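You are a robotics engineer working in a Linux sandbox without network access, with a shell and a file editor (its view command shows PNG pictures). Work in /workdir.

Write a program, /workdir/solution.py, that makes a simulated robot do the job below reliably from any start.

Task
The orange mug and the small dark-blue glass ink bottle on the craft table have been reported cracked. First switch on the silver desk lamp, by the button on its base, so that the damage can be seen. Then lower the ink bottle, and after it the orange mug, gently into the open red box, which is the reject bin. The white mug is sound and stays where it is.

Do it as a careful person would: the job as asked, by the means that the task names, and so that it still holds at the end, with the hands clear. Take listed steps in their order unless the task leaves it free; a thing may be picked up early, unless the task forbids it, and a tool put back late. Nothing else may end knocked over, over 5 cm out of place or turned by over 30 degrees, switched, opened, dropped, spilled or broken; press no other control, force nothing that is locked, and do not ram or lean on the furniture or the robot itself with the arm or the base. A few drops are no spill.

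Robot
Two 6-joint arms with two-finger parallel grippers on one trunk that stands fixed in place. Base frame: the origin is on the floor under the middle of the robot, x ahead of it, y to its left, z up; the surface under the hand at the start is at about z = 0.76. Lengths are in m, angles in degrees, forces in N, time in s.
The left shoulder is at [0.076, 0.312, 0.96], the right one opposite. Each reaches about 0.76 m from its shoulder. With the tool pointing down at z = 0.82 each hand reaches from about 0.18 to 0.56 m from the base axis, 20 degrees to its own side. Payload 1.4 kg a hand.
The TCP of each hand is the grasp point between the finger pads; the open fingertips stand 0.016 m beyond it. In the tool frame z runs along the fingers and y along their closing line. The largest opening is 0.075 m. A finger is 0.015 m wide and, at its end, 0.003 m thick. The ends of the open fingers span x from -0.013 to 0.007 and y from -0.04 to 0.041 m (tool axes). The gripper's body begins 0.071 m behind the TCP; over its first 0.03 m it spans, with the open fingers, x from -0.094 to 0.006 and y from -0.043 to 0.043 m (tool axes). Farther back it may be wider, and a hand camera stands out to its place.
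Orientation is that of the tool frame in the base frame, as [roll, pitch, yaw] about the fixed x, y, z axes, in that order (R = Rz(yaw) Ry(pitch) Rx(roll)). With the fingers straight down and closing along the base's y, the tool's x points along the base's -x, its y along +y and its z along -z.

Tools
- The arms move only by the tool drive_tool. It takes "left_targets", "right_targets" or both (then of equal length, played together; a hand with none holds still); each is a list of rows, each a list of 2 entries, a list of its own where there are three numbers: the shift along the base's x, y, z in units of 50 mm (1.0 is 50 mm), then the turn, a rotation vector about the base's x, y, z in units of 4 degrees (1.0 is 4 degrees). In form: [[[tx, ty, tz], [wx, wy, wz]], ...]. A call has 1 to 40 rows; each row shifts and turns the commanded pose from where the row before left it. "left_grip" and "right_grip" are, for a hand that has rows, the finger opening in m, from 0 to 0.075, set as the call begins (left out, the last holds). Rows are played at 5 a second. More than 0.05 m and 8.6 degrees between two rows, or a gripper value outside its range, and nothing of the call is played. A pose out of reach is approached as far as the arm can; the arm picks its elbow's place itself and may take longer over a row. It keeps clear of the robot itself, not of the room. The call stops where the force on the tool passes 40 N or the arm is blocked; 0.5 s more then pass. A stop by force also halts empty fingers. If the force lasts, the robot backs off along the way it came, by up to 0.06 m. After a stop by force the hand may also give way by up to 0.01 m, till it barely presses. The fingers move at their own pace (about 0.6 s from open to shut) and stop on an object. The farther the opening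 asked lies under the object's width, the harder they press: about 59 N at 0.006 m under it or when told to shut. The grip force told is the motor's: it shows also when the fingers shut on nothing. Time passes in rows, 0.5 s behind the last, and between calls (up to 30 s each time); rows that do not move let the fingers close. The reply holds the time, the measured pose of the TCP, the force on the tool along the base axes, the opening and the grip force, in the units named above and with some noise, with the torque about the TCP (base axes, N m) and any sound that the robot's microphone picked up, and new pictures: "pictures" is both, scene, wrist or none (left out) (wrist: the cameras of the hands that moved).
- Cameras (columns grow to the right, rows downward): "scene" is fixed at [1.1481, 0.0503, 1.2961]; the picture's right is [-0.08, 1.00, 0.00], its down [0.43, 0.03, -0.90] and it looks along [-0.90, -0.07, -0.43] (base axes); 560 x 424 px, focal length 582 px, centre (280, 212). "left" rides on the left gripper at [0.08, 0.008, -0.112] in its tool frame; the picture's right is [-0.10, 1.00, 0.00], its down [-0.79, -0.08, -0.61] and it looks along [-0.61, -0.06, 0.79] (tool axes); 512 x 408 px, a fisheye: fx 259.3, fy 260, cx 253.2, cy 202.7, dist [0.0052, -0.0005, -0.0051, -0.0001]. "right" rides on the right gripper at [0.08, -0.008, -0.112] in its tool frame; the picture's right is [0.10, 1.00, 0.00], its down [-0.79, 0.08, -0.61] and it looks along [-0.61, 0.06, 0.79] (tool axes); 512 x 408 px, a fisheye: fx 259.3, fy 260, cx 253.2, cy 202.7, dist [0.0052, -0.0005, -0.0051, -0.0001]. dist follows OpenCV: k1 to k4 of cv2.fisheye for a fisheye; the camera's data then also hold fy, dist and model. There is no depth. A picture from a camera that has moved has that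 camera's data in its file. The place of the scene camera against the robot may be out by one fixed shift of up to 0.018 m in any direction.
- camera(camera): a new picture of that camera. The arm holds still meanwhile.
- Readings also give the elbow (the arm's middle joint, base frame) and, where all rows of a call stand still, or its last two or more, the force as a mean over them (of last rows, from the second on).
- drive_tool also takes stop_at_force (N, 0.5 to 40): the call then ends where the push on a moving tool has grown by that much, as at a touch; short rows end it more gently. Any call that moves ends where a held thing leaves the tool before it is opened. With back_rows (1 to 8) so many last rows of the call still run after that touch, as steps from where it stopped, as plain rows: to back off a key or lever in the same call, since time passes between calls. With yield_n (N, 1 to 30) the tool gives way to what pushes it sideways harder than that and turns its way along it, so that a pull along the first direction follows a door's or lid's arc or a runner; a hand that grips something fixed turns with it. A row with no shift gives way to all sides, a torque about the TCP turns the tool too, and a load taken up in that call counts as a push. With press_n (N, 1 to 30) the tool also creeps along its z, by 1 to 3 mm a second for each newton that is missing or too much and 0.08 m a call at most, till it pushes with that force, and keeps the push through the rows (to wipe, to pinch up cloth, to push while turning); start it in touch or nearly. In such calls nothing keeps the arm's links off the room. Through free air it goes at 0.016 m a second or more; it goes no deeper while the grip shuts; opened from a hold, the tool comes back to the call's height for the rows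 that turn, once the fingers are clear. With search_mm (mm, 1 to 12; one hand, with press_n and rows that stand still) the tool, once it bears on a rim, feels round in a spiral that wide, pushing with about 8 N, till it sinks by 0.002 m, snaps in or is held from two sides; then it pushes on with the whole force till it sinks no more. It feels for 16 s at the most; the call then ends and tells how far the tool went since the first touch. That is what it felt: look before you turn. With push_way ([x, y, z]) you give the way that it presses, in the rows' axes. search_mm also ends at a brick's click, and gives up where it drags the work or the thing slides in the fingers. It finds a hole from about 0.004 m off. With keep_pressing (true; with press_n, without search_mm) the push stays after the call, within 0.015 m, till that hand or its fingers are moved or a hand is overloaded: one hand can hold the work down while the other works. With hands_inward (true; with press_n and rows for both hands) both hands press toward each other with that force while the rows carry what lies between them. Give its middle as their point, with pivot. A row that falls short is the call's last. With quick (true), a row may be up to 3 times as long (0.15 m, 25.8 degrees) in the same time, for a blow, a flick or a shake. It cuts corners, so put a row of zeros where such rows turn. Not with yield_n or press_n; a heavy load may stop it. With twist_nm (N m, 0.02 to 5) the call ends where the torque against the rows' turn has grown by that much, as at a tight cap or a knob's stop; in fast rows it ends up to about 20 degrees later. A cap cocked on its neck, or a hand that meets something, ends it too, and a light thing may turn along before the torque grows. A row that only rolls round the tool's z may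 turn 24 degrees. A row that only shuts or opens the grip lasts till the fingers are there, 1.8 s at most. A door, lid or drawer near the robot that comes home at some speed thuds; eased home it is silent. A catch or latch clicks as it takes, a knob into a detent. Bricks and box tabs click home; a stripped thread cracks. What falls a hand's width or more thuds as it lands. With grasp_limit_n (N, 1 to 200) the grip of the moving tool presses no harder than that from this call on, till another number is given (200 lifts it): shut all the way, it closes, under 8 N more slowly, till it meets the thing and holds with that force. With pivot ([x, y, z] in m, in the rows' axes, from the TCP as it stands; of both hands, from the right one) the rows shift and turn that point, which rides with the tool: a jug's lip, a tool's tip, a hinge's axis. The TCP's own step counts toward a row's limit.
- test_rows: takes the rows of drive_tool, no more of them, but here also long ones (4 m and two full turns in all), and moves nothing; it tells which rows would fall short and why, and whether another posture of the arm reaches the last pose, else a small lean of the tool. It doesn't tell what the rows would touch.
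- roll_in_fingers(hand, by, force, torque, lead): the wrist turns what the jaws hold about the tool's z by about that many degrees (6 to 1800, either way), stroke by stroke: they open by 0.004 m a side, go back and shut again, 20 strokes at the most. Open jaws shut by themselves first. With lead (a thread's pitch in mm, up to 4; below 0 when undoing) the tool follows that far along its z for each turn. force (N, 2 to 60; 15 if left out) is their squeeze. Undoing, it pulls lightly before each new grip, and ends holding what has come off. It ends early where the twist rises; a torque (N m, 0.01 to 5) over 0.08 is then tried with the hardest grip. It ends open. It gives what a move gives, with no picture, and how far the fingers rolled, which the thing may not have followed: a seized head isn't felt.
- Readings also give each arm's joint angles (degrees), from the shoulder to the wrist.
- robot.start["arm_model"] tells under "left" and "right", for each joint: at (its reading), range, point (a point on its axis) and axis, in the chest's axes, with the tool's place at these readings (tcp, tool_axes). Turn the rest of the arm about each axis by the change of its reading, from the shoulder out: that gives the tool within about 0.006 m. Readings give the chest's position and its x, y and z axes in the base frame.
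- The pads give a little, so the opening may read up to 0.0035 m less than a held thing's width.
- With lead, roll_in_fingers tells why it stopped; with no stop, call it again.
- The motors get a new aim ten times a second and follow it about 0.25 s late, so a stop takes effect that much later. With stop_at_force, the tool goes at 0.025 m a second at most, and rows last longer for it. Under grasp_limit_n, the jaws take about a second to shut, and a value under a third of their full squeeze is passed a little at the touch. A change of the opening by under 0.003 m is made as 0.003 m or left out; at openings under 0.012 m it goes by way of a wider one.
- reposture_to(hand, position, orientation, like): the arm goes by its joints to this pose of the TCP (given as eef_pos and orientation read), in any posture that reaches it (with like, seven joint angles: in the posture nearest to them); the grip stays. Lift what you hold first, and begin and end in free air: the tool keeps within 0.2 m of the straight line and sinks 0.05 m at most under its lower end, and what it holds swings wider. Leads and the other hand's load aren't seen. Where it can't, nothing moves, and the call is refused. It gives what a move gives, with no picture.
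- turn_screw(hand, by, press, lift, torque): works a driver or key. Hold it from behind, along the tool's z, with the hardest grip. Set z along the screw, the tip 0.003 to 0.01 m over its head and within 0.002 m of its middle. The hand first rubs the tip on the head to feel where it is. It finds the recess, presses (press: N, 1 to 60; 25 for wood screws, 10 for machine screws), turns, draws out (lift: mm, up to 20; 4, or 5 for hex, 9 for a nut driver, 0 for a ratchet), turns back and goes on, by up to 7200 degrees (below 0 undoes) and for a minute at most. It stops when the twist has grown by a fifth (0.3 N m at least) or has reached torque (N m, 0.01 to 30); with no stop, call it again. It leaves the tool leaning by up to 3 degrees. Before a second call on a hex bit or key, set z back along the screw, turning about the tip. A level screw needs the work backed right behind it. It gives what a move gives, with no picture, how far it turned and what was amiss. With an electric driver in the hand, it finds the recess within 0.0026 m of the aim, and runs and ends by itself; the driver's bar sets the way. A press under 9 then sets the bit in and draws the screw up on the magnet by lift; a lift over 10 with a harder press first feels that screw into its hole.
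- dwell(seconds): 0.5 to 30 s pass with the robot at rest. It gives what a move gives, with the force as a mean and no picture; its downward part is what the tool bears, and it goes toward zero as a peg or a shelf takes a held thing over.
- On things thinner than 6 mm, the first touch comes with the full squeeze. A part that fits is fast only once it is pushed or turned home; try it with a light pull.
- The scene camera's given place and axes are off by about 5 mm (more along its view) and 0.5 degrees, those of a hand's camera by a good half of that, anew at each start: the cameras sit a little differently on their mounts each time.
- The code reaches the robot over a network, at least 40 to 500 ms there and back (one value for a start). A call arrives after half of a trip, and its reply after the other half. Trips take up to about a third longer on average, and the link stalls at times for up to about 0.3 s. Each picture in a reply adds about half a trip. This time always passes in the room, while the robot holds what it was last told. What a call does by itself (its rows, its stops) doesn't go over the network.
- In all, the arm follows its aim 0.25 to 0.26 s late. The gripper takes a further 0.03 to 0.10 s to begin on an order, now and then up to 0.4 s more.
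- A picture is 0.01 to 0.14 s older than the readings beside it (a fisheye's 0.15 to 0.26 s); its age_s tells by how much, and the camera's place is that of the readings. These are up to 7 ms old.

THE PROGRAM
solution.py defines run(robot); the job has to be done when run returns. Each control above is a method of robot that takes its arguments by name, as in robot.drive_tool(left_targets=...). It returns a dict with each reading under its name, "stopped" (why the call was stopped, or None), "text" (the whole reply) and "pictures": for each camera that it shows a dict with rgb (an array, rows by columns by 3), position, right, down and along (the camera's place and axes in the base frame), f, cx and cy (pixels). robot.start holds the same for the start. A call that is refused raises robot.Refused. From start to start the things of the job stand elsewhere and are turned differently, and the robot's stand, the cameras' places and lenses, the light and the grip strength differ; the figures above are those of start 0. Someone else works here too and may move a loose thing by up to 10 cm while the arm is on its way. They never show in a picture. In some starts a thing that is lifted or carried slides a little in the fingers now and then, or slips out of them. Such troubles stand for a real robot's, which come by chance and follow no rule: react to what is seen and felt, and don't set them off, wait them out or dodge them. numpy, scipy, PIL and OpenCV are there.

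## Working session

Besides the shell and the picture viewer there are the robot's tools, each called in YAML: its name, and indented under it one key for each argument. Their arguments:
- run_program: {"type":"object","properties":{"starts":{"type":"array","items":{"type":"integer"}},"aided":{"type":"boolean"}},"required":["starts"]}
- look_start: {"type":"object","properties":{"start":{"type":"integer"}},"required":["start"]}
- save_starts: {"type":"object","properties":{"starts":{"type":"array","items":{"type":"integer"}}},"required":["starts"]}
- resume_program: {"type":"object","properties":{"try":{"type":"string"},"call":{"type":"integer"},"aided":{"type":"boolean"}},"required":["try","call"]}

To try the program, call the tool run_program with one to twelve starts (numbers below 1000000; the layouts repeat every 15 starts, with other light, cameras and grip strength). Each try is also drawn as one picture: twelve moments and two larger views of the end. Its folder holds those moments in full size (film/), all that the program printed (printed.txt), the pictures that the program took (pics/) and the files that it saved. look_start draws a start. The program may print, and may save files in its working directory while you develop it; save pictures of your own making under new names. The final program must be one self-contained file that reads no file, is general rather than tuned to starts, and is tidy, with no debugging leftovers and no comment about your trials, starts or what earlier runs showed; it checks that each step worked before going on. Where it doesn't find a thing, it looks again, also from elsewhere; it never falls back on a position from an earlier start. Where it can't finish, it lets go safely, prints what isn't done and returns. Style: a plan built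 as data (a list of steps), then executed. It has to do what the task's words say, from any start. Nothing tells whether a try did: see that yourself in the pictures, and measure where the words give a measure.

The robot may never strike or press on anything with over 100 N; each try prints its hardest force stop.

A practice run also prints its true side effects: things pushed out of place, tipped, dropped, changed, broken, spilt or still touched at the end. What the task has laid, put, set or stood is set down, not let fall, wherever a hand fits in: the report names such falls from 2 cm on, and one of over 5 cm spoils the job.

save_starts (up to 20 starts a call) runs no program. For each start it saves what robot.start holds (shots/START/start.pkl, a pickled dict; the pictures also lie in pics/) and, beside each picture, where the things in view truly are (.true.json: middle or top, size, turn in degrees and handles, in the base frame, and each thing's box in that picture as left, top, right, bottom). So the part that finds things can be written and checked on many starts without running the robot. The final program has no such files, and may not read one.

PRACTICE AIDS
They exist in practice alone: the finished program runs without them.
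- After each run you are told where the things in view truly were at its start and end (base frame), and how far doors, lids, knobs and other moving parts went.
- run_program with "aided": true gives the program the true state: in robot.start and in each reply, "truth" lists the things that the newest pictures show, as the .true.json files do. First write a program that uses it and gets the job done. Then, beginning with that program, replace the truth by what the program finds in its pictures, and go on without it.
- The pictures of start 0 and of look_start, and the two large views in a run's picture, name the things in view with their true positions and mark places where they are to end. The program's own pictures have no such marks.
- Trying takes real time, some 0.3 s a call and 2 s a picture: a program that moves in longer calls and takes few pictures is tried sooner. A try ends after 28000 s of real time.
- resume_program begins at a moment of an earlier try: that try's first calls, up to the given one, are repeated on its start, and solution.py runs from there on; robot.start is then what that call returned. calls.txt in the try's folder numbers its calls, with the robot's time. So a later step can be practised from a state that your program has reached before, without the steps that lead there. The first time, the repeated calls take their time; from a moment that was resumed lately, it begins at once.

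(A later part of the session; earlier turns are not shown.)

View /workdir/dev/g.png

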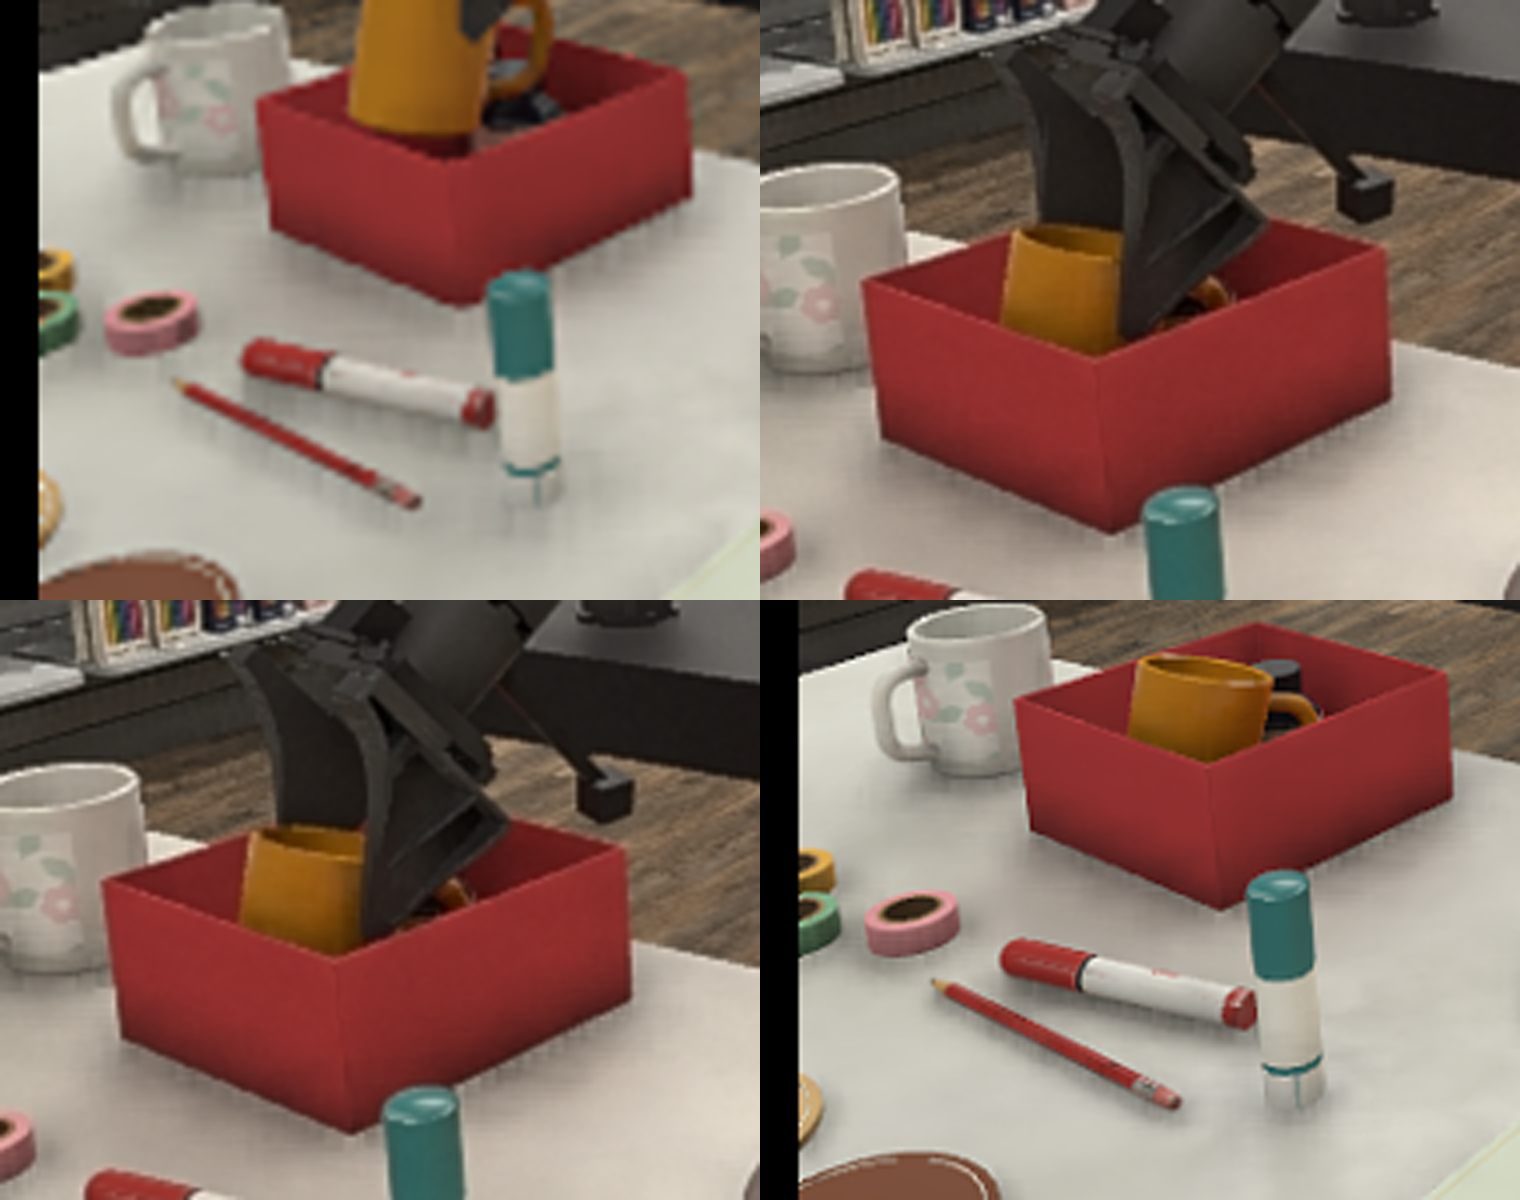

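```bash
cd /workdir && for r in runs/039_*; do echo == $r; grep -h -o "HELD mug.*\]" $r/log.txt | tr -s ' ' | tr '\n' ';' | sed 's/HELD mug//g'; echo; grep "TRUE after" $r/log.txt | tail -1| tr -s ' '; done
```

```text
== runs/039_start301
 [ 4. -5. 1.] tilt 2/3.0 in tool [15. -1. 65.]; [ 4. -2. 5.] tilt 1/3.0 in tool [20. -1. 68.]; [ 5. -3. 4.] tilt 2/3.0 in tool [23. -0. 73.]; [ 4. -2. 5.] tilt 1/4.0 in tool [24. -1. 75.];
 TRUE after box [ 432. -226. 760.] tilt 0.0 mug [ 404. -238. 764.] tilt 0.0 bottle [ 473. -215. 764.] tilt 0.0
== runs/039_start311
 [ 2. -4. 3.] tilt 3/3.0 in tool [16. -1. 64.]; [-1. -4. 4.] tilt 3/2.0 in tool [20. -0. 67.]; [ 2. -4. 3.] tilt 1/1.0 in tool [20. -0. 67.];
 TRUE after box [ 438. -261. 760.] tilt 0.0 mug [ 469. -261. 764.] tilt 0.0 bottle [ 396. -258. 764.] tilt 0.0
== runs/039_start315
 [-11. -9. 8.] tilt 13/5.0 in tool [39. 2. 43.]; [-2. -2. 4.] tilt 8/9.0 in tool [41. 3. 51.]; [ 2. -5. 9.] tilt 2/18.0 in tool [40. -1. 53.]; [ 4. -5. 7.] tilt 3/17.0 in tool [39. -2. 54.]; [ 4. -4. 8.] tilt 3/17.0 in tool [38. -3. 54.]; [-0. -3. 7.] tilt 3/14.0 in tool [39. -1. 54.]; [ 1. -2. 8.] tilt 1/16.0 in tool [39. -1. 54.];
 TRUE after box [ 466. -138. 760.] tilt 0.0 mug [ 507. -134. 765.] tilt 17.0 bottle [ 426. -148. 764.] tilt 0.0
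== runs/039_start362
 [-2. -3. 2.] tilt 3/4.0 in tool [15. 0. 64.]; [-2. -1. 4.] tilt 3/2.0 in tool [18. -1. 63.]; [-0. -1. 3.] tilt 1/1.0 in tool [18. -1. 63.];
 TRUE after box [ 314. -239. 760.] tilt 0.0 mug [ 332. -209. 764.] tilt 0.0 bottle [ 294. -275. 764.] tilt 0.0
== runs/039_start380
 [2. 5. 1.] tilt 2/3.0 in tool [17. -0. 66.]; [4. 2. 3.] tilt 1/1.0 in tool [17. -0. 66.]; [2. 4. 4.] tilt 1/1.0 in tool [17. -0. 65.]; [5. 3. 2.] tilt 1/1.0 in tool [17. -0. 65.]; [6. 3. 3.] tilt 1/1.0 in tool [17. -0. 65.]; [6. 1. 3.] tilt 2/2.0 in tool [19. -1. 65.]; [6. 4. 2.] tilt 0/1.0 in tool [18. -1. 66.];
 TRUE after box [ 304. -175. 760.] tilt 0.0 mug [ 290. -147. 764.] tilt 0.0 bottle [ 319. -216. 764.] tilt 0.0
== runs/039_start401
 [ 1. -3. 2.] tilt 3/3.0 in tool [16. -1. 64.]; [-1. -3. 5.] tilt 3/1.0 in tool [17. -1. 63.]; [ 3. -2. 3.] tilt 1/2.0 in tool [16. -1. 64.];
 TRUE after box [ 438. -261. 760.] tilt 0.0 mug [ 474. -251. 764.] tilt 0.0 bottle [ 396. -257. 764.] tilt 0.0
== runs/039_start409
 [ 3. -5. 4.] tilt 7/7.0 in tool [44. 1. 46.]; [ 5. -5. 1.] tilt 3/3.0 in tool [49. -0. 47.]; [ 8. -5. 1.] tilt 1/1.0 in tool [49. -0. 47.];
 TRUE after box [ 455. -150. 760.] tilt 0.0 mug [ 479. -125. 764.] tilt 0.0 bottle [ 419. -164. 764.] tilt 0.0
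== runs/039_start410
 [-0. 2. 2.] tilt 3/3.0 in tool [18. -0. 65.]; [2. 0. 2.] tilt 2/1.0 in tool [18. -1. 66.]; [ 5. -1. 3.] tilt 1/3.0 in tool [18. -1. 66.];
 TRUE after box [ 304. -175. 760.] tilt 0.0 mug [ 327. -206. 764.] tilt 0.0 bottle [ 266. -167. 764.] tilt 0.0
```

```bash
cd /workdir && cat src/d_scene.py
```

```text
# ---------------------------------------------------------------- what stands where

SEED_COLOURS = {"box": "red", "mug": "orange", "bottle": "blue"}
TURNS = {"box": np.arange(-40, 50, 10) * DEG, "mug": [0.0], "bottle": [0.0]}
LYING_TURNS = {"mug": np.arange(-90, 90, 15) * DEG, "bottle": np.arange(-180, 180, 15) * DEG}
ALL_ROUND = np.arange(0, 360, 4) * DEG
ON_TABLE = 3  # the side of a lying mug whose handle rests on the table
SIDES = np.r_[-7:1 - ON_TABLE, ON_TABLE:9]
FARTHEST_MOVE = 0.16
LEAST_SIGHT = {"box": 0.25, "mug": 0.45, "bottle": 0.45}
BOX_OPENING = [(None, grid([-0.08, 0.08], [-0.08, 0.08], [BOX_HEIGHT]))]
BOXED_BOTTLE = [("cool", points) for _, points in SHAPES["bottle"]]  # all of it stands out against the red
FLOOR = TABLE + BOX_WALL


def on_level(view, camera, pixel, level):
    """Where a pixel's ray meets a level plane within the arms' range, else None."""
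    ray = camera.axes @ view.ray(pixel)
    if ray[2] < -0.15:
        point = camera.origin + ray * (level - camera.origin[2]) / ray[2]
        if 0.15 < point[0] < 0.8 and abs(point[1]) < 0.65:
            return point
    return None


class Scene:
    """A Kalman filter over both hands' errors and each thing's place. A place is x, y, yaw and
    the side of the thing's posture, which the filter leaves as it is."""

    SLOTS = {"left": slice(0, 6), "right": slice(6, 12), "box": slice(12, 16),
             "mug": slice(16, 20), "bottle": slice(20, 24), "lamp": slice(24, 28)}

    def __init__(self):
        self.state = np.zeros(28)
        self.spread = np.diag(([3 * DEG] * 3 + [0.006] * 3) * 2 + [0.05, 0.05, 0.3, 0.1] * 4) ** 2
        self.known = set()
        self.may_lie = set()  # things that may be either way up
        self.out_of_sight = set()  # things that the last picture could not have shown
        self.last_look = {}
        self.handle_votes = np.zeros((len(SIDES), len(ALL_ROUND)))

    def place(self, name):
        return self.state[self.SLOTS[name]]

    def in_box(self, name, place=None):
        if name == "box" or "box" not in self.known or (place is None and name not in self.known):
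            return False
        place = self.place(name) if place is None else place
        return np.abs(self.pose("box").inverse().point([place[0], place[1], 0])[:2]).max() < BOX_HALF

    def side(self, name, place=None):
        return round(float((self.place(name) if place is None else place)[3]))

    def lies(self, name, place=None):
        return self.side(name, place) != 0

    def spot(self, name, place=None):
        """The level frame on the surface below a thing."""
        x, y, yaw, _ = place = self.place(name) if place is None else place
        return Pose(yawed(yaw), np.array([x, y, FLOOR if self.in_box(name, place) else TABLE]))

    def pose(self, name, place=None):
        return self.spot(name, place) @ posture(name, self.side(name, place))

    def parts(self, name, place):
        return BOXED_BOTTLE if name == "bottle" and self.in_box(name, place) else SHAPES[name]

    def middle(self, name, place=None):
        return self.pose(name, place).point(UP * HEIGHTS[name] / 2)

    def restart(self, name, place, doubt=0.05):
        """Take a thing to be newly put at about this place."""
        slot = self.SLOTS[name]
        self.state[slot] = place
        self.spread[slot, :] = self.spread[:, slot] = 0
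        self.spread[slot, slot] = np.diag([doubt, doubt, 0.3, 0.1]) ** 2
        self.known.add(name)
        if name == "mug":
            self.handle_votes = 0.01 * (np.cos(ALL_ROUND - place[2]) + (SIDES[:, None] == place[3]))

    def put(self, name, pose, doubt=0.05):
        """Take a thing to have been let go in this pose."""
        handle, _, axis = pose.axes.T
        if axis[2] > 0.7:
            place = np.r_[pose.origin[:2], bearing(handle), 0]
        else:
            side = np.copysign(ON_TABLE, np.cross(axis, handle)[2])
            place = np.r_[pose.point(UP * HEIGHTS[name] / 2)[:2], bearing(axis), side]
        self.restart(name, place, doubt)

    def move(self, name, place):
        """Take a thing to have been moved here, with all that is in it."""
        move = self.pose(name, place) @ self.pose(name).inverse()
        for inside in [other for other in self.known if name == "box" and self.in_box(other)]:
            self.put(inside, move @ self.pose(inside))
        self.restart(name, place)

    def loosen(self, name, doubts):
        self.spread[self.SLOTS[name], self.SLOTS[name]] += np.diag(doubts) ** 2

    def hidden(self, view, camera, name, place, blind):
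        """The pixels in which other things may cover one at this place."""
        hidden, into = blind.copy(), camera.inverse()
        away = np.linalg.norm(self.middle(name, place) - camera.origin)
        for other in self.known - {name, "lamp"}:
            pose = into @ self.pose(other)
            if other == "box" and self.in_box(name, place):
                hidden |= (view.cover(SHAPES["box"], pose) | (name == "bottle")) & ~view.cover(BOX_OPENING, pose, 0)
            elif np.linalg.norm(self.middle(other) - camera.origin) < away or (name == "box" and self.in_box(other)):
                hidden |= view.cover(COVERS[other], pose)
        return hidden

    def share_in_sight(self, view, camera, name, blind):
        place = self.place(name)
        return self.slide(view, camera, name, place, self.hidden(view, camera, name, place, blind), 0)[2]

    def slide(self, view, camera, name, place, hidden, reach):
        """The best match near a place: its score, its place and the share in sight."""
        into = camera.inverse()
        score, shift, sight = view.match(self.parts(name, place), into @ self.pose(name, place), hidden, reach)
        middle = self.middle(name, place)
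        point = on_level(view, camera, view.project(into.point(middle)) + shift, middle[2])
        if point is None:
            return 0.0, place, sight
        place = np.r_[point[:2], place[2:]]
        if name != "box":  # a small thing that is cut by the picture's edge fits in too many ways
            sight *= view.framed(SHAPES[name], into @ self.pose(name, place)) ** 3
        return score, place, sight

    def search(self, view, camera, name, place, hidden_at, reach):
        """Like slide, but over all turns too; the given turn is kept unless another fits better."""
        _, place, _ = self.slide(view, camera, name, place, hidden_at(place), reach)
        hidden = hidden_at(place)
        turns, reach = (LYING_TURNS[name], reach) if self.lies(name, place) else (TURNS[name], 10)
        tries = [self.slide(view, camera, name, place + [0, 0, extra, 0], hidden, reach) for extra in turns]
        worths = [score * min(1, sight + 0.3) for score, _, sight in tries]
        return tries[np.argmax(worths + 0.01 * np.equal(turns, 0))]

    def matches(self, view, camera, name, hidden_at):
        """Scores and places at which the picture may show a thing, first trying where it was."""
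        if name in self.known:
            old = self.place(name).copy()
            tries = [self.search(view, camera, name, old, hidden_at, 30)]
            if self.lies(name):  # seen from an end, it fits in many ways
                tries.append(self.slide(view, camera, name, old, hidden_at(old), 10))
            yield from ((score, place) for score, place, sight in tries if score > 0.55 and sight > LEAST_SIGHT[name])
        for pixel, _, _ in blobs(view.masks[SEED_COLOURS[name]] * ~view.blind)[:5]:
            point = on_level(view, camera, pixel, TABLE + HEIGHTS[name] / 2)
            if point is not None and self.may_be_at(name, point):
                for side in (0, self.side(name) or ON_TABLE) if name in self.may_lie else (self.side(name),):
                    seed = np.r_[point[:2], self.place(name)[2], side]
                    score, place, sight = self.search(view, camera, name, seed, hidden_at, 40)
                    if score > 0.6 and sight > 0.55:
                        yield score, place

    def may_be_at(self, name, point):
        return name not in self.known or np.linalg.norm(point[:2] - self.place(name)[:2]) < FARTHEST_MOVE

    def mouth_vote(self, view, camera, hidden):
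        """Above 0 if a lying mug's mouth is at the end where it is taken to be, below 0 if at the
        other. Its inside is a purer orange than its foot, which has a sheen."""
        pose = camera.inverse() @ self.pose("mug")
        beyond = pose.inverse().origin[2] - MUG_HEIGHT / 2
        face = view.project(pose.points(lathe(*[(r, MUG_HEIGHT * (beyond > 0)) for r in (0.008, 0.016, 0.024)])))
        face = face[sample((~hidden).astype(np.float32), face) > 0.99]
        if abs(beyond) < 0.065 or len(face) < 12:
            return 0.0
        red, blue = (np.median(sample(view.colour[..., c], face)) for c in (0, 2))
        return np.sign(beyond) * np.clip(0.18 - blue / (red + 0.001), -0.1, 0.1)

    def find_handle(self, view, camera, hidden):
        """Turn the mug to where the pictures so far show its handle, and if it lies its mouth, best."""
        into, place, lies = camera.inverse(), self.place("mug"), self.lies("mug")
        line = np.vstack([np.linspace(a, b, 4, endpoint=False) for a, b in zip(HANDLE, HANDLE[1:])])
        lines = np.array([posture("mug", side).points(line) @ yawed(-ALL_ROUND) for side in SIDES * lies])
        pixels = view.project(into.points(lines + self.spot("mug").origin))
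        clear = sample((~(hidden | view.cover(SHAPES["mug"], into @ self.pose("mug"), 2))).astype(np.float32), pixels)
        votes = np.mean((sample(view.masks["orange"], pixels) - 0.4) * clear, axis=-1)
        if lies:
            votes += 3 * self.mouth_vote(view, camera, hidden) * np.cos(ALL_ROUND - place[2])
            votes[np.abs(SIDES) == ON_TABLE] += 0.03
        self.handle_votes = 0.85 * self.handle_votes + gaussian_filter1d(votes, 1, mode="wrap")
        yaws = place[2] + np.array([0, np.pi]) if lies else ALL_ROUND
        votes = [np.interp(yaws, ALL_ROUND, row, period=2 * np.pi) for row in self.handle_votes]
        side, yaw = np.unravel_index(np.argmax(votes), np.shape(votes))
        place[2:] = yaws[yaw], SIDES[side] * lies

    def button_like(self, view, camera, hidden, darkness):
        """The places of round dark spots that have the button's size."""
        for pixel, area, size in blobs((view.dip < darkness) & ~hidden):
            button = on_level(view, camera, pixel, TABLE + BUTTON[2] - 0.003)
            if button is not None and area > 0.6 * size.prod() and size.max() < 1.8 * size.min():
                radius = 0.0075 * view.focal[0] / np.linalg.norm(button - camera.origin)
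                if 0.55 < area / (np.pi * radius ** 2) < 1.8 and self.may_be_at("lamp", button):
                    yield button

    def lamp_matches(self, view, camera, hidden):
        """The same for the lamp: its button where it was, or else one with the edge of the base round it."""
        for darkness in (0.52, 0.42, 0.64) if "lamp" in self.known else ():
            for button in self.button_like(view, camera, hidden, darkness):
                shift = (button - self.pose("lamp").point(BUTTON))[:2]
                if np.linalg.norm(shift) < 0.012:
                    yield 1.0, self.place("lamp") + np.r_[shift, 0, 0]
        rings = (SHAPES["lamp"][0][1] - BUTTON + 0.003 * UP) @ yawed(-ALL_ROUND)
        scales = np.arange(0.88, 1.13, 0.03)[:, None, None, None]
        for darkness in (0.42, 0.52):
            for button in self.button_like(view, camera, hidden, darkness):
                placed = (rings + scales * (button - camera.origin)) @ camera.axes
                support = view.ring_support(placed, hidden).max(axis=0)
                if support.max() > 0.33:
                    yaw = ALL_ROUND[support.argmax()]
                    yield support.max() + 0.22, np.r_[(button - yawed(yaw) @ BUTTON)[:2], yaw, 0]

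    def has_moved(self, view, camera_at, name, place):
        """Whether a thing shows farther from its old place than the doubts about both allow."""
        if name not in self.known or np.abs(place[2:] - self.place(name)[2:]).max() > 12 * DEG:
            return True

        def pixel(state):
            return view.project(camera_at(state).inverse().point(self.middle(name, state[self.SLOTS[name]])))

        expected = pixel(self.state)
        slopes = np.column_stack([(pixel(self.state + 1e-5 * e) - expected) / 1e-5 for e in np.eye(28)])
        off = view.project(camera_at(self.state).inverse().point(self.middle(name, place))) - expected
        return off @ np.linalg.solve(slopes @ self.spread @ slopes.T + 4 * np.eye(2), off) > 14

    def refitted(self, view, camera_at, name, place, hidden, moved):
        """A copy of the scene with a thing fitted to the picture, starting from a place; and that fit."""
        scene, slot = deepcopy(self), self.SLOTS[name]
        if moved:
            scene.move(name, place)
        guess = scene.state.copy()
        guess[slot] = place
        fit = view.fit(scene.state, scene.spread, lambda x: camera_at(x).inverse() @ scene.pose(name, x[slot]),
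                       self.parts(name, place), hidden, [7, 5, 3, 2], guess)
        scene.state, scene.spread = fit.state, fit.spread
        if name == "mug":
            scene.find_handle(view, camera_at(fit.state), hidden)
        return scene, fit

    def locate(self, view, camera_at, name, blind):
        """Update from the match of a thing that the picture's edges bear out best; true if there is one."""
        camera, fitted = camera_at(self.state), []

        def hidden_at(place):
            return self.hidden(view, camera, name, place, blind)

        matches = (self.lamp_matches(view, camera, hidden_at(self.place(name)) if name in self.known else blind)
                   if name == "lamp" else self.matches(view, camera, name, hidden_at))
        for score, place in matches:
            place[2] = self.place(name)[2] + wrapped(place[2] - self.place(name)[2])
            moved = self.has_moved(view, camera_at, name, place)
            scene, fit = self.refitted(view, camera_at, name, place, hidden_at(place), moved)
            if not moved and fit.met < 0.8:
                other, better = self.refitted(view, camera_at, name, place, hidden_at(place), True)
                if better.met > max(0.6 if self.lies(name, place) else 0.75, fit.met + 0.15):
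                    scene, fit, moved = other, better, True
            if fit.met > (0.1 if score > 0.85 else 0.4):
                doubt = 0.08 * self.lies(name, place) + moved * (0.12 if fit.met > 0.7 else 0.75)
                fitted.append(((fit.met - 0.3) * fit.tried * score * (1 - doubt), scene))
            if fit.met > 0.8 and score > 0.7 and name in self.known - self.may_lie:
                break
        if fitted:
            vars(self).update(vars(max(fitted, key=lambda f: f[0])[1]))
        return bool(fitted)

    def follow_hold(self, view, arm):
        """Measure how the held thing sits in the fingers; true if it was seen."""
        parts, drops = SHAPES[arm.held], np.arange(0, 0.04, 0.012)
        poses = [arm.mount.inverse() @ arm.hold.shifted(-drop * UP @ arm.pose.axes) for drop in drops]
        matches = [view.match(parts, pose, view.blind, 30) for pose in poses]
        best = np.argmax([match[0] for match in matches] - 2 * drops)
        pose, (score, shift, _) = poses[best], matches[best]
        if score < 0.3:
            return False
        middle = pose.point(UP * HEIGHTS[arm.held] / 2)
        guess = np.r_[0, 0, 0, view.ray(view.project(middle) + shift) * np.linalg.norm(middle) - middle]
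        centred = Pose(pose.axes, middle)

        def posed(step):
            return centred.moved(step) @ centred.inverse() @ pose

        tilt = 0.025 if self.lies(arm.held) else 0.15  # from the hand, a lying thing's tilt hardly shows
        spread = np.diag([tilt] * 3 + [0.01] * 3) ** 2
        fit = view.fit(np.zeros(6), spread, posed, parts, view.blind, [14, 10, 6, 4, 2.5], guess)
        if fit.met > 0.4:
            arm.hold = arm.mount @ posed(fit.state)
        return fit.met > 0.4

    def look(self, arm, follow=True):
        """Take a picture with a hand's camera and update from it. Gives the names of what it showed."""
        view, reading = arm.view()
        way = np.linalg.norm(reading.origin - self.last_look.get(arm.side, reading.origin))
        self.last_look[arm.side] = reading.origin
        self.loosen(arm.side, [(0.15 + 2 * way) * DEG] * 3 + [0.001 + 0.02 * way] * 3)
        for name in SHAPES:
            self.loosen(name, [0.0007, 0.0007, 0.01, 0])

        def camera_at(state):
            return reading.moved(state[self.SLOTS[arm.side]]) @ arm.mount

        seen, blind = set(), view.blind
        if arm.held:
            if follow and self.follow_hold(view, arm):
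                seen.add(arm.held)
            blind = blind | view.cover(COVERS[arm.held], arm.mount.inverse() @ arm.hold, 5)
        for name in SHAPES:
            sought = name != arm.held and (name != "lamp" or arm.side == "left")
            if sought and self.locate(view, camera_at, name, blind):
                seen.add(name)
        self.out_of_sight = {name for name in self.known - seen - {"lamp"}
                             if self.share_in_sight(view, camera_at(self.state), name, blind) < LEAST_SIGHT[name] + 0.1}
        arm.error = self.state[self.SLOTS[arm.side]].copy()
        return seen
```

```bash
cd /workdir && cat src/b_view.py; sed -n 75,151p src/a_geometry.py
```

```text
# ---------------------------------------------------------------- one picture

Fit = namedtuple("Fit", "state spread met tried")


def disc(radius):
    return cv2.getStructuringElement(cv2.MORPH_ELLIPSE, (2 * radius + 1, 2 * radius + 1))


def sample(image, pixels):
    return map_coordinates(image, [pixels[..., 1], pixels[..., 0]], order=1)


def blobs(mask):
    """Middle, area and bounding size of a mask's patches, largest first."""
    _, _, stats, middles = cv2.connectedComponentsWithStats(mask.astype(np.uint8))
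    order = np.argsort(-stats[1:, 4]) + 1
    return [(middles[k], stats[k, 4], stats[k, 2:4]) for k in order if stats[k, 4] >= 10]


def camera_pose(picture):
    axes = np.array([picture["right"], picture["down"], picture["along"]], float).T
    return Pose(Rotation.from_matrix(axes).as_matrix(), np.array(picture["position"], float))


class View:
    """A hand camera's picture. All points and poses here are in the camera's frame."""

    def __init__(self, picture, tool, gap):
        self.focal = np.array([picture["f"], picture.get("fy", picture["f"])])
        self.centre = np.array([picture["cx"], picture["cy"]])
        self.bend = np.r_[np.asarray(picture["dist"])[::-1], 1.0]
        self.rgb = np.asarray(picture["rgb"], np.float32)
        self.size = self.rgb.shape[:2]
        self.blind = self.hand_mask(tool, gap)
        self.classify(camera_pose(picture).inverse())

    def project(self, points):
        off = np.hypot(points[..., 0], points[..., 1]) + 1e-9
        angle = np.arctan2(off, points[..., 2])
        scale = angle * np.polyval(self.bend, np.minimum(angle, 1.5) ** 2) / off
        return self.centre + self.focal * points[..., :2] * scale[..., None]

    def ray(self, pixel):
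        flat = (pixel - self.centre) / self.focal
        angle = bent = np.linalg.norm(flat)
        for _ in range(4):
            angle = bent / np.polyval(self.bend, angle ** 2)
        return np.r_[np.sin(angle) * unit(flat), np.cos(angle)]

    def hand_mask(self, tool, gap):
        """The pixels taken up by the hand or lying outside the lens's circle."""
        parts = [(None, finger(side, gap, levels)) for side in (-1, 1)
                 for levels in ([0.016, 0.0], [0.0, -0.03], [-0.03, -0.07])]
        blind = self.cover(parts, tool, 5)
        v, u = np.indices(self.size)
        blind |= v > self.project(tool.point([-0.09, 0, -0.04]))[1]
        blind |= np.hypot(u - self.centre[0], v - self.centre[1]) > 1.05 * self.focal[0]
        blind[:2] = blind[:, :2] = blind[:, -2:] = True
        return blind

    def classify(self, base):
        """Sort the pixels by colour, with the table top as the white."""
        spots = self.project(base.points(grid(np.arange(0.2, 0.7, 0.01), np.arange(-0.5, 0.4, 0.01), [TABLE])))
        spots = spots[sample((~self.blind).astype(np.float32), spots) > 0.99].astype(int)
        colours = self.rgb[spots[:, 1], spots[:, 0]] if len(spots) > 30 else self.rgb[~self.blind]
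        level = colours.min(axis=1)
        colours = colours[level >= 0.6 * np.percentile(level, 90)]
        warmth = colours[:, 0] / (colours[:, 2] + 1)
        white = np.median(colours[warmth <= np.percentile(warmth, 60)], axis=0)
        self.colour = cv2.GaussianBlur(self.rgb, (0, 0), 0.7) / white.astype(np.float32)
        self.grey = self.colour.mean(axis=2)
        log = np.log(self.colour + 0.03)
        redness, yellowness = log[..., 0] - log[..., 1], log[..., 1] - log[..., 2]
        red = (redness > 0.6) & (yellowness < 0.45 * redness) & (yellowness > -0.25)
        orange = (yellowness > 0.55) & (redness > 0.15) & (redness < 1.1 * yellowness) & ~red
        depth, apart = (cv2.distanceTransform(m.astype(np.uint8), cv2.DIST_L2, 3) for m in (orange, ~orange))
        orange |= (yellowness > 0.2) & (redness > 0.13) & ~red & (apart < 4 + 0.5 * depth.max())  # its sheen
        blue = (self.grey < 0.45) & (yellowness < -0.25)
        dark = blue | (self.grey < 0.45) & (np.abs(redness) < 0.35) & (yellowness < 0.3)
        around = cv2.morphologyEx(self.grey, cv2.MORPH_CLOSE, np.ones((33, 33), np.uint8))
        self.dip = np.where(red | orange, 1, self.grey / (around + 0.001))
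        masks = {"red": red, "orange": orange, "cool": ~red & ~orange, "dark": dark, "blue": blue,
                 "spot": self.dip < 0.6}
        self.masks = {name: mask.astype(np.float32) for name, mask in masks.items()}

    def outline(self, points):
        """Evenly spaced points along the visible outline of a convex part."""
        ahead = unit(points.mean(axis=0))
        depth = points @ ahead
        if depth.min() < 0.005 or ahead[2] < -0.1:
            return np.zeros((0, 3))
        across = unit(np.cross(ahead, [0.01, 1.0, 0.0]))
        flat = points @ np.c_[across, np.cross(ahead, across)] / depth[:, None]
        corners = cv2.convexHull(flat.astype(np.float32), returnPoints=False)[:, 0]
        ring = points[np.r_[corners, corners[0]]]
        run = np.r_[0, np.cumsum(np.linalg.norm(np.diff(unit(ring), axis=0), axis=1))]
        marks = np.linspace(0, run[-1], max(12, int(run[-1] * self.focal[0] / 2.5)), endpoint=False)
        return np.column_stack([np.interp(marks, run, ring[:, k]) for k in range(3)])

    def paint(self, parts, pose):
        """A picture of the parts' numbers (from 1), and each part's outline."""
        numbers = np.zeros(self.size, np.uint8)
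        outlines = [self.outline(pose.points(points)) for _, points in parts]
        from_below = pose.inverse().origin[2] < 0.02
        for k in range(len(parts))[::-1 if from_below else 1]:
            if len(outlines[k]):
                corners = np.round(self.project(outlines[k]) * 16).astype(np.int32)
                cv2.fillPoly(numbers, [corners], k + 1, shift=4)
        return numbers, outlines

    def framed(self, parts, pose):
        """The share of a shape's points that lie within the picture."""
        pixels = self.project(pose.points(np.vstack([points for _, points in parts])))
        return np.mean(np.all((pixels > 0) & (pixels < self.size[::-1]), axis=1))

    def cover(self, parts, pose, margin=3):
        return cv2.dilate(self.paint(parts, pose)[0], disc(margin)) > 0

    def ring_support(self, rings, hidden):
        """How well the picture's edges run along each closed ring of points (up to 1)."""
        pixels = self.project(rings)
        tangents = unit(np.roll(pixels, -1, -2) - np.roll(pixels, 1, -2))
        down, right = (sample(g, pixels) for g in np.gradient(cv2.GaussianBlur(self.grey, (0, 0), 1.0)))
        across = np.abs(right * tangents[..., 1] - down * tangents[..., 0])
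        along = np.abs(right * tangents[..., 0] + down * tangents[..., 1])
        clear = sample((~hidden).astype(np.float32), pixels)
        support = (np.tanh(across / 0.03) - np.tanh(along / 0.03)) * clear
        return support.sum(axis=-1) / np.maximum(clear.sum(axis=-1), 0.7 * clear.shape[-1])

    def match(self, parts, pose, hidden, reach):
        """Slide a shape over the picture: how well it fits at best (up to 1), the pixel shift
        there, and the share of it that is in sight."""
        colour = next(c for c, _ in parts[::-1] if c)
        numbers = self.paint(parts, pose)[0]
        marked = np.array([False] + [c == colour for c, _ in parts])[numbers]
        area = np.count_nonzero(numbers)
        if area < 20:
            return 0.0, np.zeros(2), 0.0
        near = cv2.dilate(numbers, disc(int(np.clip(0.12 * area ** 0.5, 3, 10))))
        x, y, w, h = cv2.boundingRect(near)
        inner = marked[y:y + h, x:x + w].astype(np.float32)
        outer = (near[y:y + h, x:x + w] > 0) - inner

        def overlap(image, template):
            window = np.pad(image, reach)[y:y + h + 2 * reach, x:x + w + 2 * reach]
            return cv2.matchTemplate(window, template, cv2.TM_CCORR)

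        known = (~hidden).astype(np.float32)
        found = self.masks[colour] * known
        in_sight = overlap(known, inner)
        score = overlap(found, inner) / (np.maximum(in_sight, 0.4 * inner.sum()) + overlap(found, outer) + 1)
        row, column = np.unravel_index(score.argmax(), score.shape)
        return score[row, column], np.array([column, row], float) - reach, in_sight[row, column] / (inner.sum() + 1)

    def edges(self, parts, pose, hidden, reach):
        """Pair outline points (in the thing's frame) with the picture's edges beside them.
        Gives points, edge pixels and edge normals, and how many points were tried."""
        numbers, outlines = self.paint(parts, pose)
        numbers = np.pad(numbers, 1)
        colours = np.array([None] + [c for c, _ in parts])
        offsets = np.arange(-reach - 2.5, reach + 2.6, 0.5)
        pairs, tried = [np.zeros((0, 7))], 0

        def number_at(pixels):
            u, v = np.clip(np.round(pixels).astype(int) + 1, 0, np.array(self.size[::-1]) + 1).T
            return numbers[v, u]

        for k, ((colour, _), ring) in enumerate(zip(parts, outlines)):
            if colour is None or not len(ring):
                continue
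            pixels = self.project(ring)
            normals = unit(np.roll(pixels, -1, 0) - np.roll(pixels, 1, 0))[:, ::-1] * [1, -1]
            normals *= np.sign(np.sum(normals * (pixels - pixels.mean(axis=0))))
            keep = (number_at(pixels - 1.5 * normals) == k + 1) & (colours[number_at(pixels + 2.5 * normals)] != colour)
            lines = pixels[:, None] + offsets[:, None] * normals[:, None]
            clear = sample((~hidden).astype(np.float32), lines) > 0.99
            keep &= clear[:, len(offsets) // 2]
            tried += np.count_nonzero(keep)
            profile = np.stack([sample(self.colour[..., c], lines) for c in range(3)], -1)
            slope = np.linalg.norm(profile[:, 6:-4] - profile[:, 4:-6], axis=-1)
            worth = slope * (clear[:, :-10] & clear[:, 10:]) * np.exp(-0.5 * (offsets[5:-5] / reach) ** 2)
            if colour in self.masks:
                inside = sample(self.masks[colour], lines)
                grey = profile.mean(axis=-1)
                brighter = (grey[:, 10:] > 1.4 * grey[:, :-10] + 0.04) & (colour in ("dark", "spot"))
                worth *= inside[:, 1:-9] * np.maximum(1 - inside[:, 10:], brighter)
            worth[:, 1:-1] *= (slope[:, 1:-1] >= slope[:, :-2]) & (slope[:, 1:-1] >= slope[:, 2:])
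            best = worth[:, 1:-1].argmax(axis=1) + 1
            rows = np.arange(len(ring))
            before, peak, after = (slope[rows, best + d] for d in (-1, 0, 1))
            along = offsets[5:-5][best] + 0.25 * (after - before) / np.maximum(2 * peak - before - after, 1e-6)
            keep &= worth[rows, best] > 0.025
            pairs.append(np.c_[pose.inverse().points(ring), pixels + along[:, None] * normals, normals][keep])
        pairs = np.vstack(pairs)
        return pairs[:, :3], pairs[:, 3:5], pairs[:, 5:], tried

    def fit(self, prior, spread, pose_of, parts, hidden, reaches, guess=None):
        """Refine a state and its covariance so that a shape, placed by pose_of(state), lies on the
        picture's edges. Also gives the share of its outline that was met and how many points were tried."""
        state, information = prior if guess is None else guess, np.linalg.inv(spread)
        for reach in reaches:
            points, pixels, normals, tried = self.edges(parts, pose_of(state), hidden, reach)

            def misses(x):
                return np.sum((self.project(pose_of(x).points(points)) - pixels) * normals, axis=1)

            for _ in range(2):
                miss = misses(state)
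                slopes = np.column_stack([(misses(state + 1e-5 * e) - miss) / 1e-5 for e in np.eye(len(state))])
                weights = 30 / max(len(points), 30) / (1 + (3 * miss / reach) ** 2)
                normal = information + slopes.T @ (weights[:, None] * slopes)
                state = state - np.linalg.solve(normal, slopes.T @ (weights * miss) + information @ (state - prior))
        met = np.count_nonzero(np.abs(misses(state)) < 2.6)
        return Fit(state, np.linalg.inv(normal), met / max(tried, 10), tried)
    return Rotation.from_rotvec(vector).as_matrix()


def yawed(angle):
    return turn(np.multiply.outer(angle, UP))


def unit(vectors):
    return vectors / (np.linalg.norm(vectors, axis=-1, keepdims=True) + 1e-12)


def wrapped(angle):
    return (angle + np.pi) % (2 * np.pi) - np.pi


def bearing(vector):
    return np.arctan2(vector[..., 1], vector[..., 0])


def tool_axes(heading, lean):
    """Fingers down, leaning toward the heading, with a level closing line."""
    return yawed(heading) @ turn(np.multiply.outer(lean, [0, -1, 0])) @ np.diag([-1.0, 1.0, -1.0])


def heading_of(tool):
    return bearing(np.cross(tool.axes[..., 1], UP))


def grid(*ranges):
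    return np.stack(np.meshgrid(*ranges, indexing="ij"), -1).reshape(-1, len(ranges))


def lathe(*rings, sides=32):
    """Points on level circles, each given as (radius, height)."""
    a = np.arange(sides) * 2 * np.pi / sides
    return np.vstack([np.c_[r * np.cos(a), r * np.sin(a), np.full(sides, z)] for r, z in rings])


def rod(start, end, radius):
    ball = radius * lathe((0.5, -0.87), (0.87, -0.5), (1, 0), (0.87, 0.5), (0.5, 0.87), sides=12)
    return np.vstack([ball + start, ball + end])


def finger(side, gap, levels, across=2):
    """Points round a finger's cross-sections at the given tool z."""
    far = np.interp(levels, [-0.055, -0.04, -0.02, 0.016], [-0.096, -0.064, -0.04, -0.008])
    thick = np.interp(levels, [-0.06, -0.03, 0.0, 0.016], [0.027, 0.015, 0.0055, 0.0023])
    face = gap / 2 + 0.0005
    return np.vstack([grid(np.linspace(x, 0.0068, across), [side * face, side * (face + t)], [z])
                      for x, t, z in zip(far, thick, levels)])


# Each thing is a stack of convex parts, lowest first, with the colour class that marks them.
SHAPES = {
    "box": [("red", grid([-BOX_HALF, BOX_HALF], [-BOX_HALF, BOX_HALF], [0, BOX_HEIGHT]))],
    "mug": [("orange", lathe((0.0305, 0), (0.0333, 0.003), (MUG_RADIUS, 0.089), (0.034, MUG_HEIGHT)))],
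    "bottle": [("dark", lathe((0.023, 0), (BOTTLE_RADIUS, 0.002), (BOTTLE_RADIUS, 0.008))),
               (None, lathe((BOTTLE_RADIUS, 0.008), (BOTTLE_RADIUS, 0.04))),
               ("dark", lathe((BOTTLE_RADIUS, 0.04), (BOTTLE_RADIUS, 0.042), (0.0135, 0.055))),
               ("dark", lathe((0.0155, 0.055), (0.0155, BOTTLE_HEIGHT)))],
    "lamp": [("metal", lathe((0.0775, 0.018), sides=64)),
             ("spot", lathe((0.0075, -0.0065), (0.0075, 0)) + BUTTON),
             (None, lathe((0.017, 0.025), (0.02, 0.07)))],
}
HANDLE = np.array([[0.035, 0, 0.025], [0.0575, 0, 0.025], [0.067, 0, 0.036],
                   [0.067, 0, 0.064], [0.0575, 0, 0.075], [0.035, 0, 0.075]])
COVERS = dict(SHAPES, mug=SHAPES["mug"] + [(None, rod(a, b, 0.0055)) for a, b in zip(HANDLE, HANDLE[1:])])
HEIGHTS = {"box": BOX_HEIGHT, "mug": MUG_HEIGHT, "bottle": BOTTLE_HEIGHT, "lamp": 0.04}
LYING_RADII = {"mug": 0.034, "bottle": BOTTLE_RADIUS}


def posture(name, side):
    """A thing's pose over the spot below it. It stands (side 0), or it lies along the spot's x with
    any handle so many sixteenths of a turn from straight down, to the left or (below 0) the right."""
    if not side:
        return Pose(np.eye(3), np.zeros(3))
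    return Pose(turn([0, 90 * DEG, 0]) @ yawed(side * np.pi / 8), np.array([-HEIGHTS[name] / 2, 0, LYING_RADII[name]]))
```

```bash
cd /workdir/dev && cat replay.py; OMP_NUM_THREADS=1 python3 replay.py 039_start315:72,74,76,84 039_start409:$(ls ../runs/039_start409/look*.pkl | sed 's/.*look0*//;s/.pkl//' | tail -5 | head -2 | paste -sd,)
```

```text
import sys, pickle, glob, copy, os, numpy as np, cv2
sys.path.insert(0, '/workdir/dev')
from clean import *
import clean
class Cam:
    def __init__(s, pic, side): s.p = {'pictures': {side: pic}, 'text': ''}
    def camera(s, camera): return s.p
def load(path):
    d = pickle.load(open(path, 'rb')); run = os.path.dirname(path)
    files = [f for f in sorted(glob.glob(run + '/pics/*.png')) if not os.path.basename(f).startswith('000_')]
    f = files[d['cam'] - 1]; assert d['arm']['side'] in f, (f, path)
    pic = dict(d['pic'], rgb=cv2.imread(f)[..., ::-1].copy())
    sc = Scene(); fresh = sc.state, sc.spread; sc.__dict__.update(d['scene'])
    if len(sc.state) == 24:
        ix = np.array([k for k in range(28) if k < 12 or k % 4 != 3])
        fresh[0][ix] = sc.state; fresh[1][np.ix_(ix, ix)] = sc.spread; sc.state, sc.spread = fresh
    arm = Arm.__new__(Arm); arm.__dict__.update({a: Pose(*b) if isinstance(b, tuple) and len(b) == 2 else b for a, b in d['arm'].items()})
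    arm.robot = Cam(pic, arm.side); arm.__dict__.setdefault('clicks', 0)
    return sc, arm, d
def errors(sc, seen, P, arm):
    out = {}
    for n in sorted(seen):
        if n != arm.held and n in P:
            e = sc.place(n)[:3] - P[n][:3]; per = {"box": np.pi / 2, "bottle": 1e-9}.get(n, 2 * np.pi)
            out[n] = (round(e[0] * 1000), round(e[1] * 1000), round(((e[2] + per / 2) % per - per / 2) / DEG)) + (('LIES', round(sc.place(n)[2] / DEG)) if sc.lies(n) else ())
        else: out[n] = 'held' if n == arm.held else tuple((sc.place(n) * [1000, 1000, 1 / DEG, 1]).round().astype(int).tolist())
    return out
def overlay(sc, arm, view, reading, seen):
    im = view.rgb.astype(np.uint8)[..., ::-1].copy(); cam = reading.moved(arm.error) @ arm.mount
    for n in SHAPES:
        if n == arm.held: pose = arm.mount.inverse() @ arm.hold
        elif n in sc.known: pose = cam.inverse() @ sc.pose(n)
        else: continue
        for o in view.paint(SHAPES[n], pose)[1]:
            for p in view.project(o)[::2]: cv2.circle(im, tuple(np.round(np.clip(p, -9, 999)).astype(int)), 0, (0, 255, 0) if n in seen else (255, 0, 255), -1)
    m = np.zeros_like(im); m[:] = 200
    for k, c in (('spot', (150, 220, 150)), ('dark', (40, 40, 40)), ('blue', (255, 0, 0)), ('red', (0, 0, 220)), ('orange', (0, 165, 255))):
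        if k in view.masks: m[view.masks[k] > 0.5] = c
    m[view.blind] = m[view.blind] // 2 + 100
    return im, m
if __name__ == '__main__':
    tiles = []; masks = '-n' not in sys.argv
    for a in [a for a in sys.argv[1:] if a[0] != '-']:
        r, ks = a.split(':')
        for k in ks.split(','):
            path = glob.glob(f'/workdir/runs/{r}/look{int(k):03d}.pkl')[0]
            sc, arm, d = load(path); sc.may_lie |= {'bottle', 'mug'} if '-l' in sys.argv else set(); seen = sc.look(arm, **d['k']); print(r, k, errors(sc, seen, d['truth'], arm))
            im, m = overlay(sc, arm, *arm.view(), seen); cv2.putText(im, f'{r} {k}', (5, 400), 0, 0.45, (0, 255, 255))
            tiles += [im, m] if masks else [im]
    cols = 4 if masks else 3
    tiles += [tiles[0] * 0] * (-len(tiles) % cols)
    cv2.imwrite('/workdir/dev/g.png', np.vstack([np.hstack(tiles[i:i + cols]) for i in range(0, len(tiles), cols)]))
039_start315 72 {'box': (5, -5, 1), 'mug': 'held'}
039_start315 74 {'box': (6, -4, 0), 'mug': 'held'}
039_start315 76 {'box': (5, -4, 0), 'mug': 'held'}
039_start315 84 {'box': (5, -4, 0), 'mug': 'held'}
039_start409 72 {'mug': 'held'}
039_start409 74 {'box': (8, -4, 1), 'mug': 'held'}
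```

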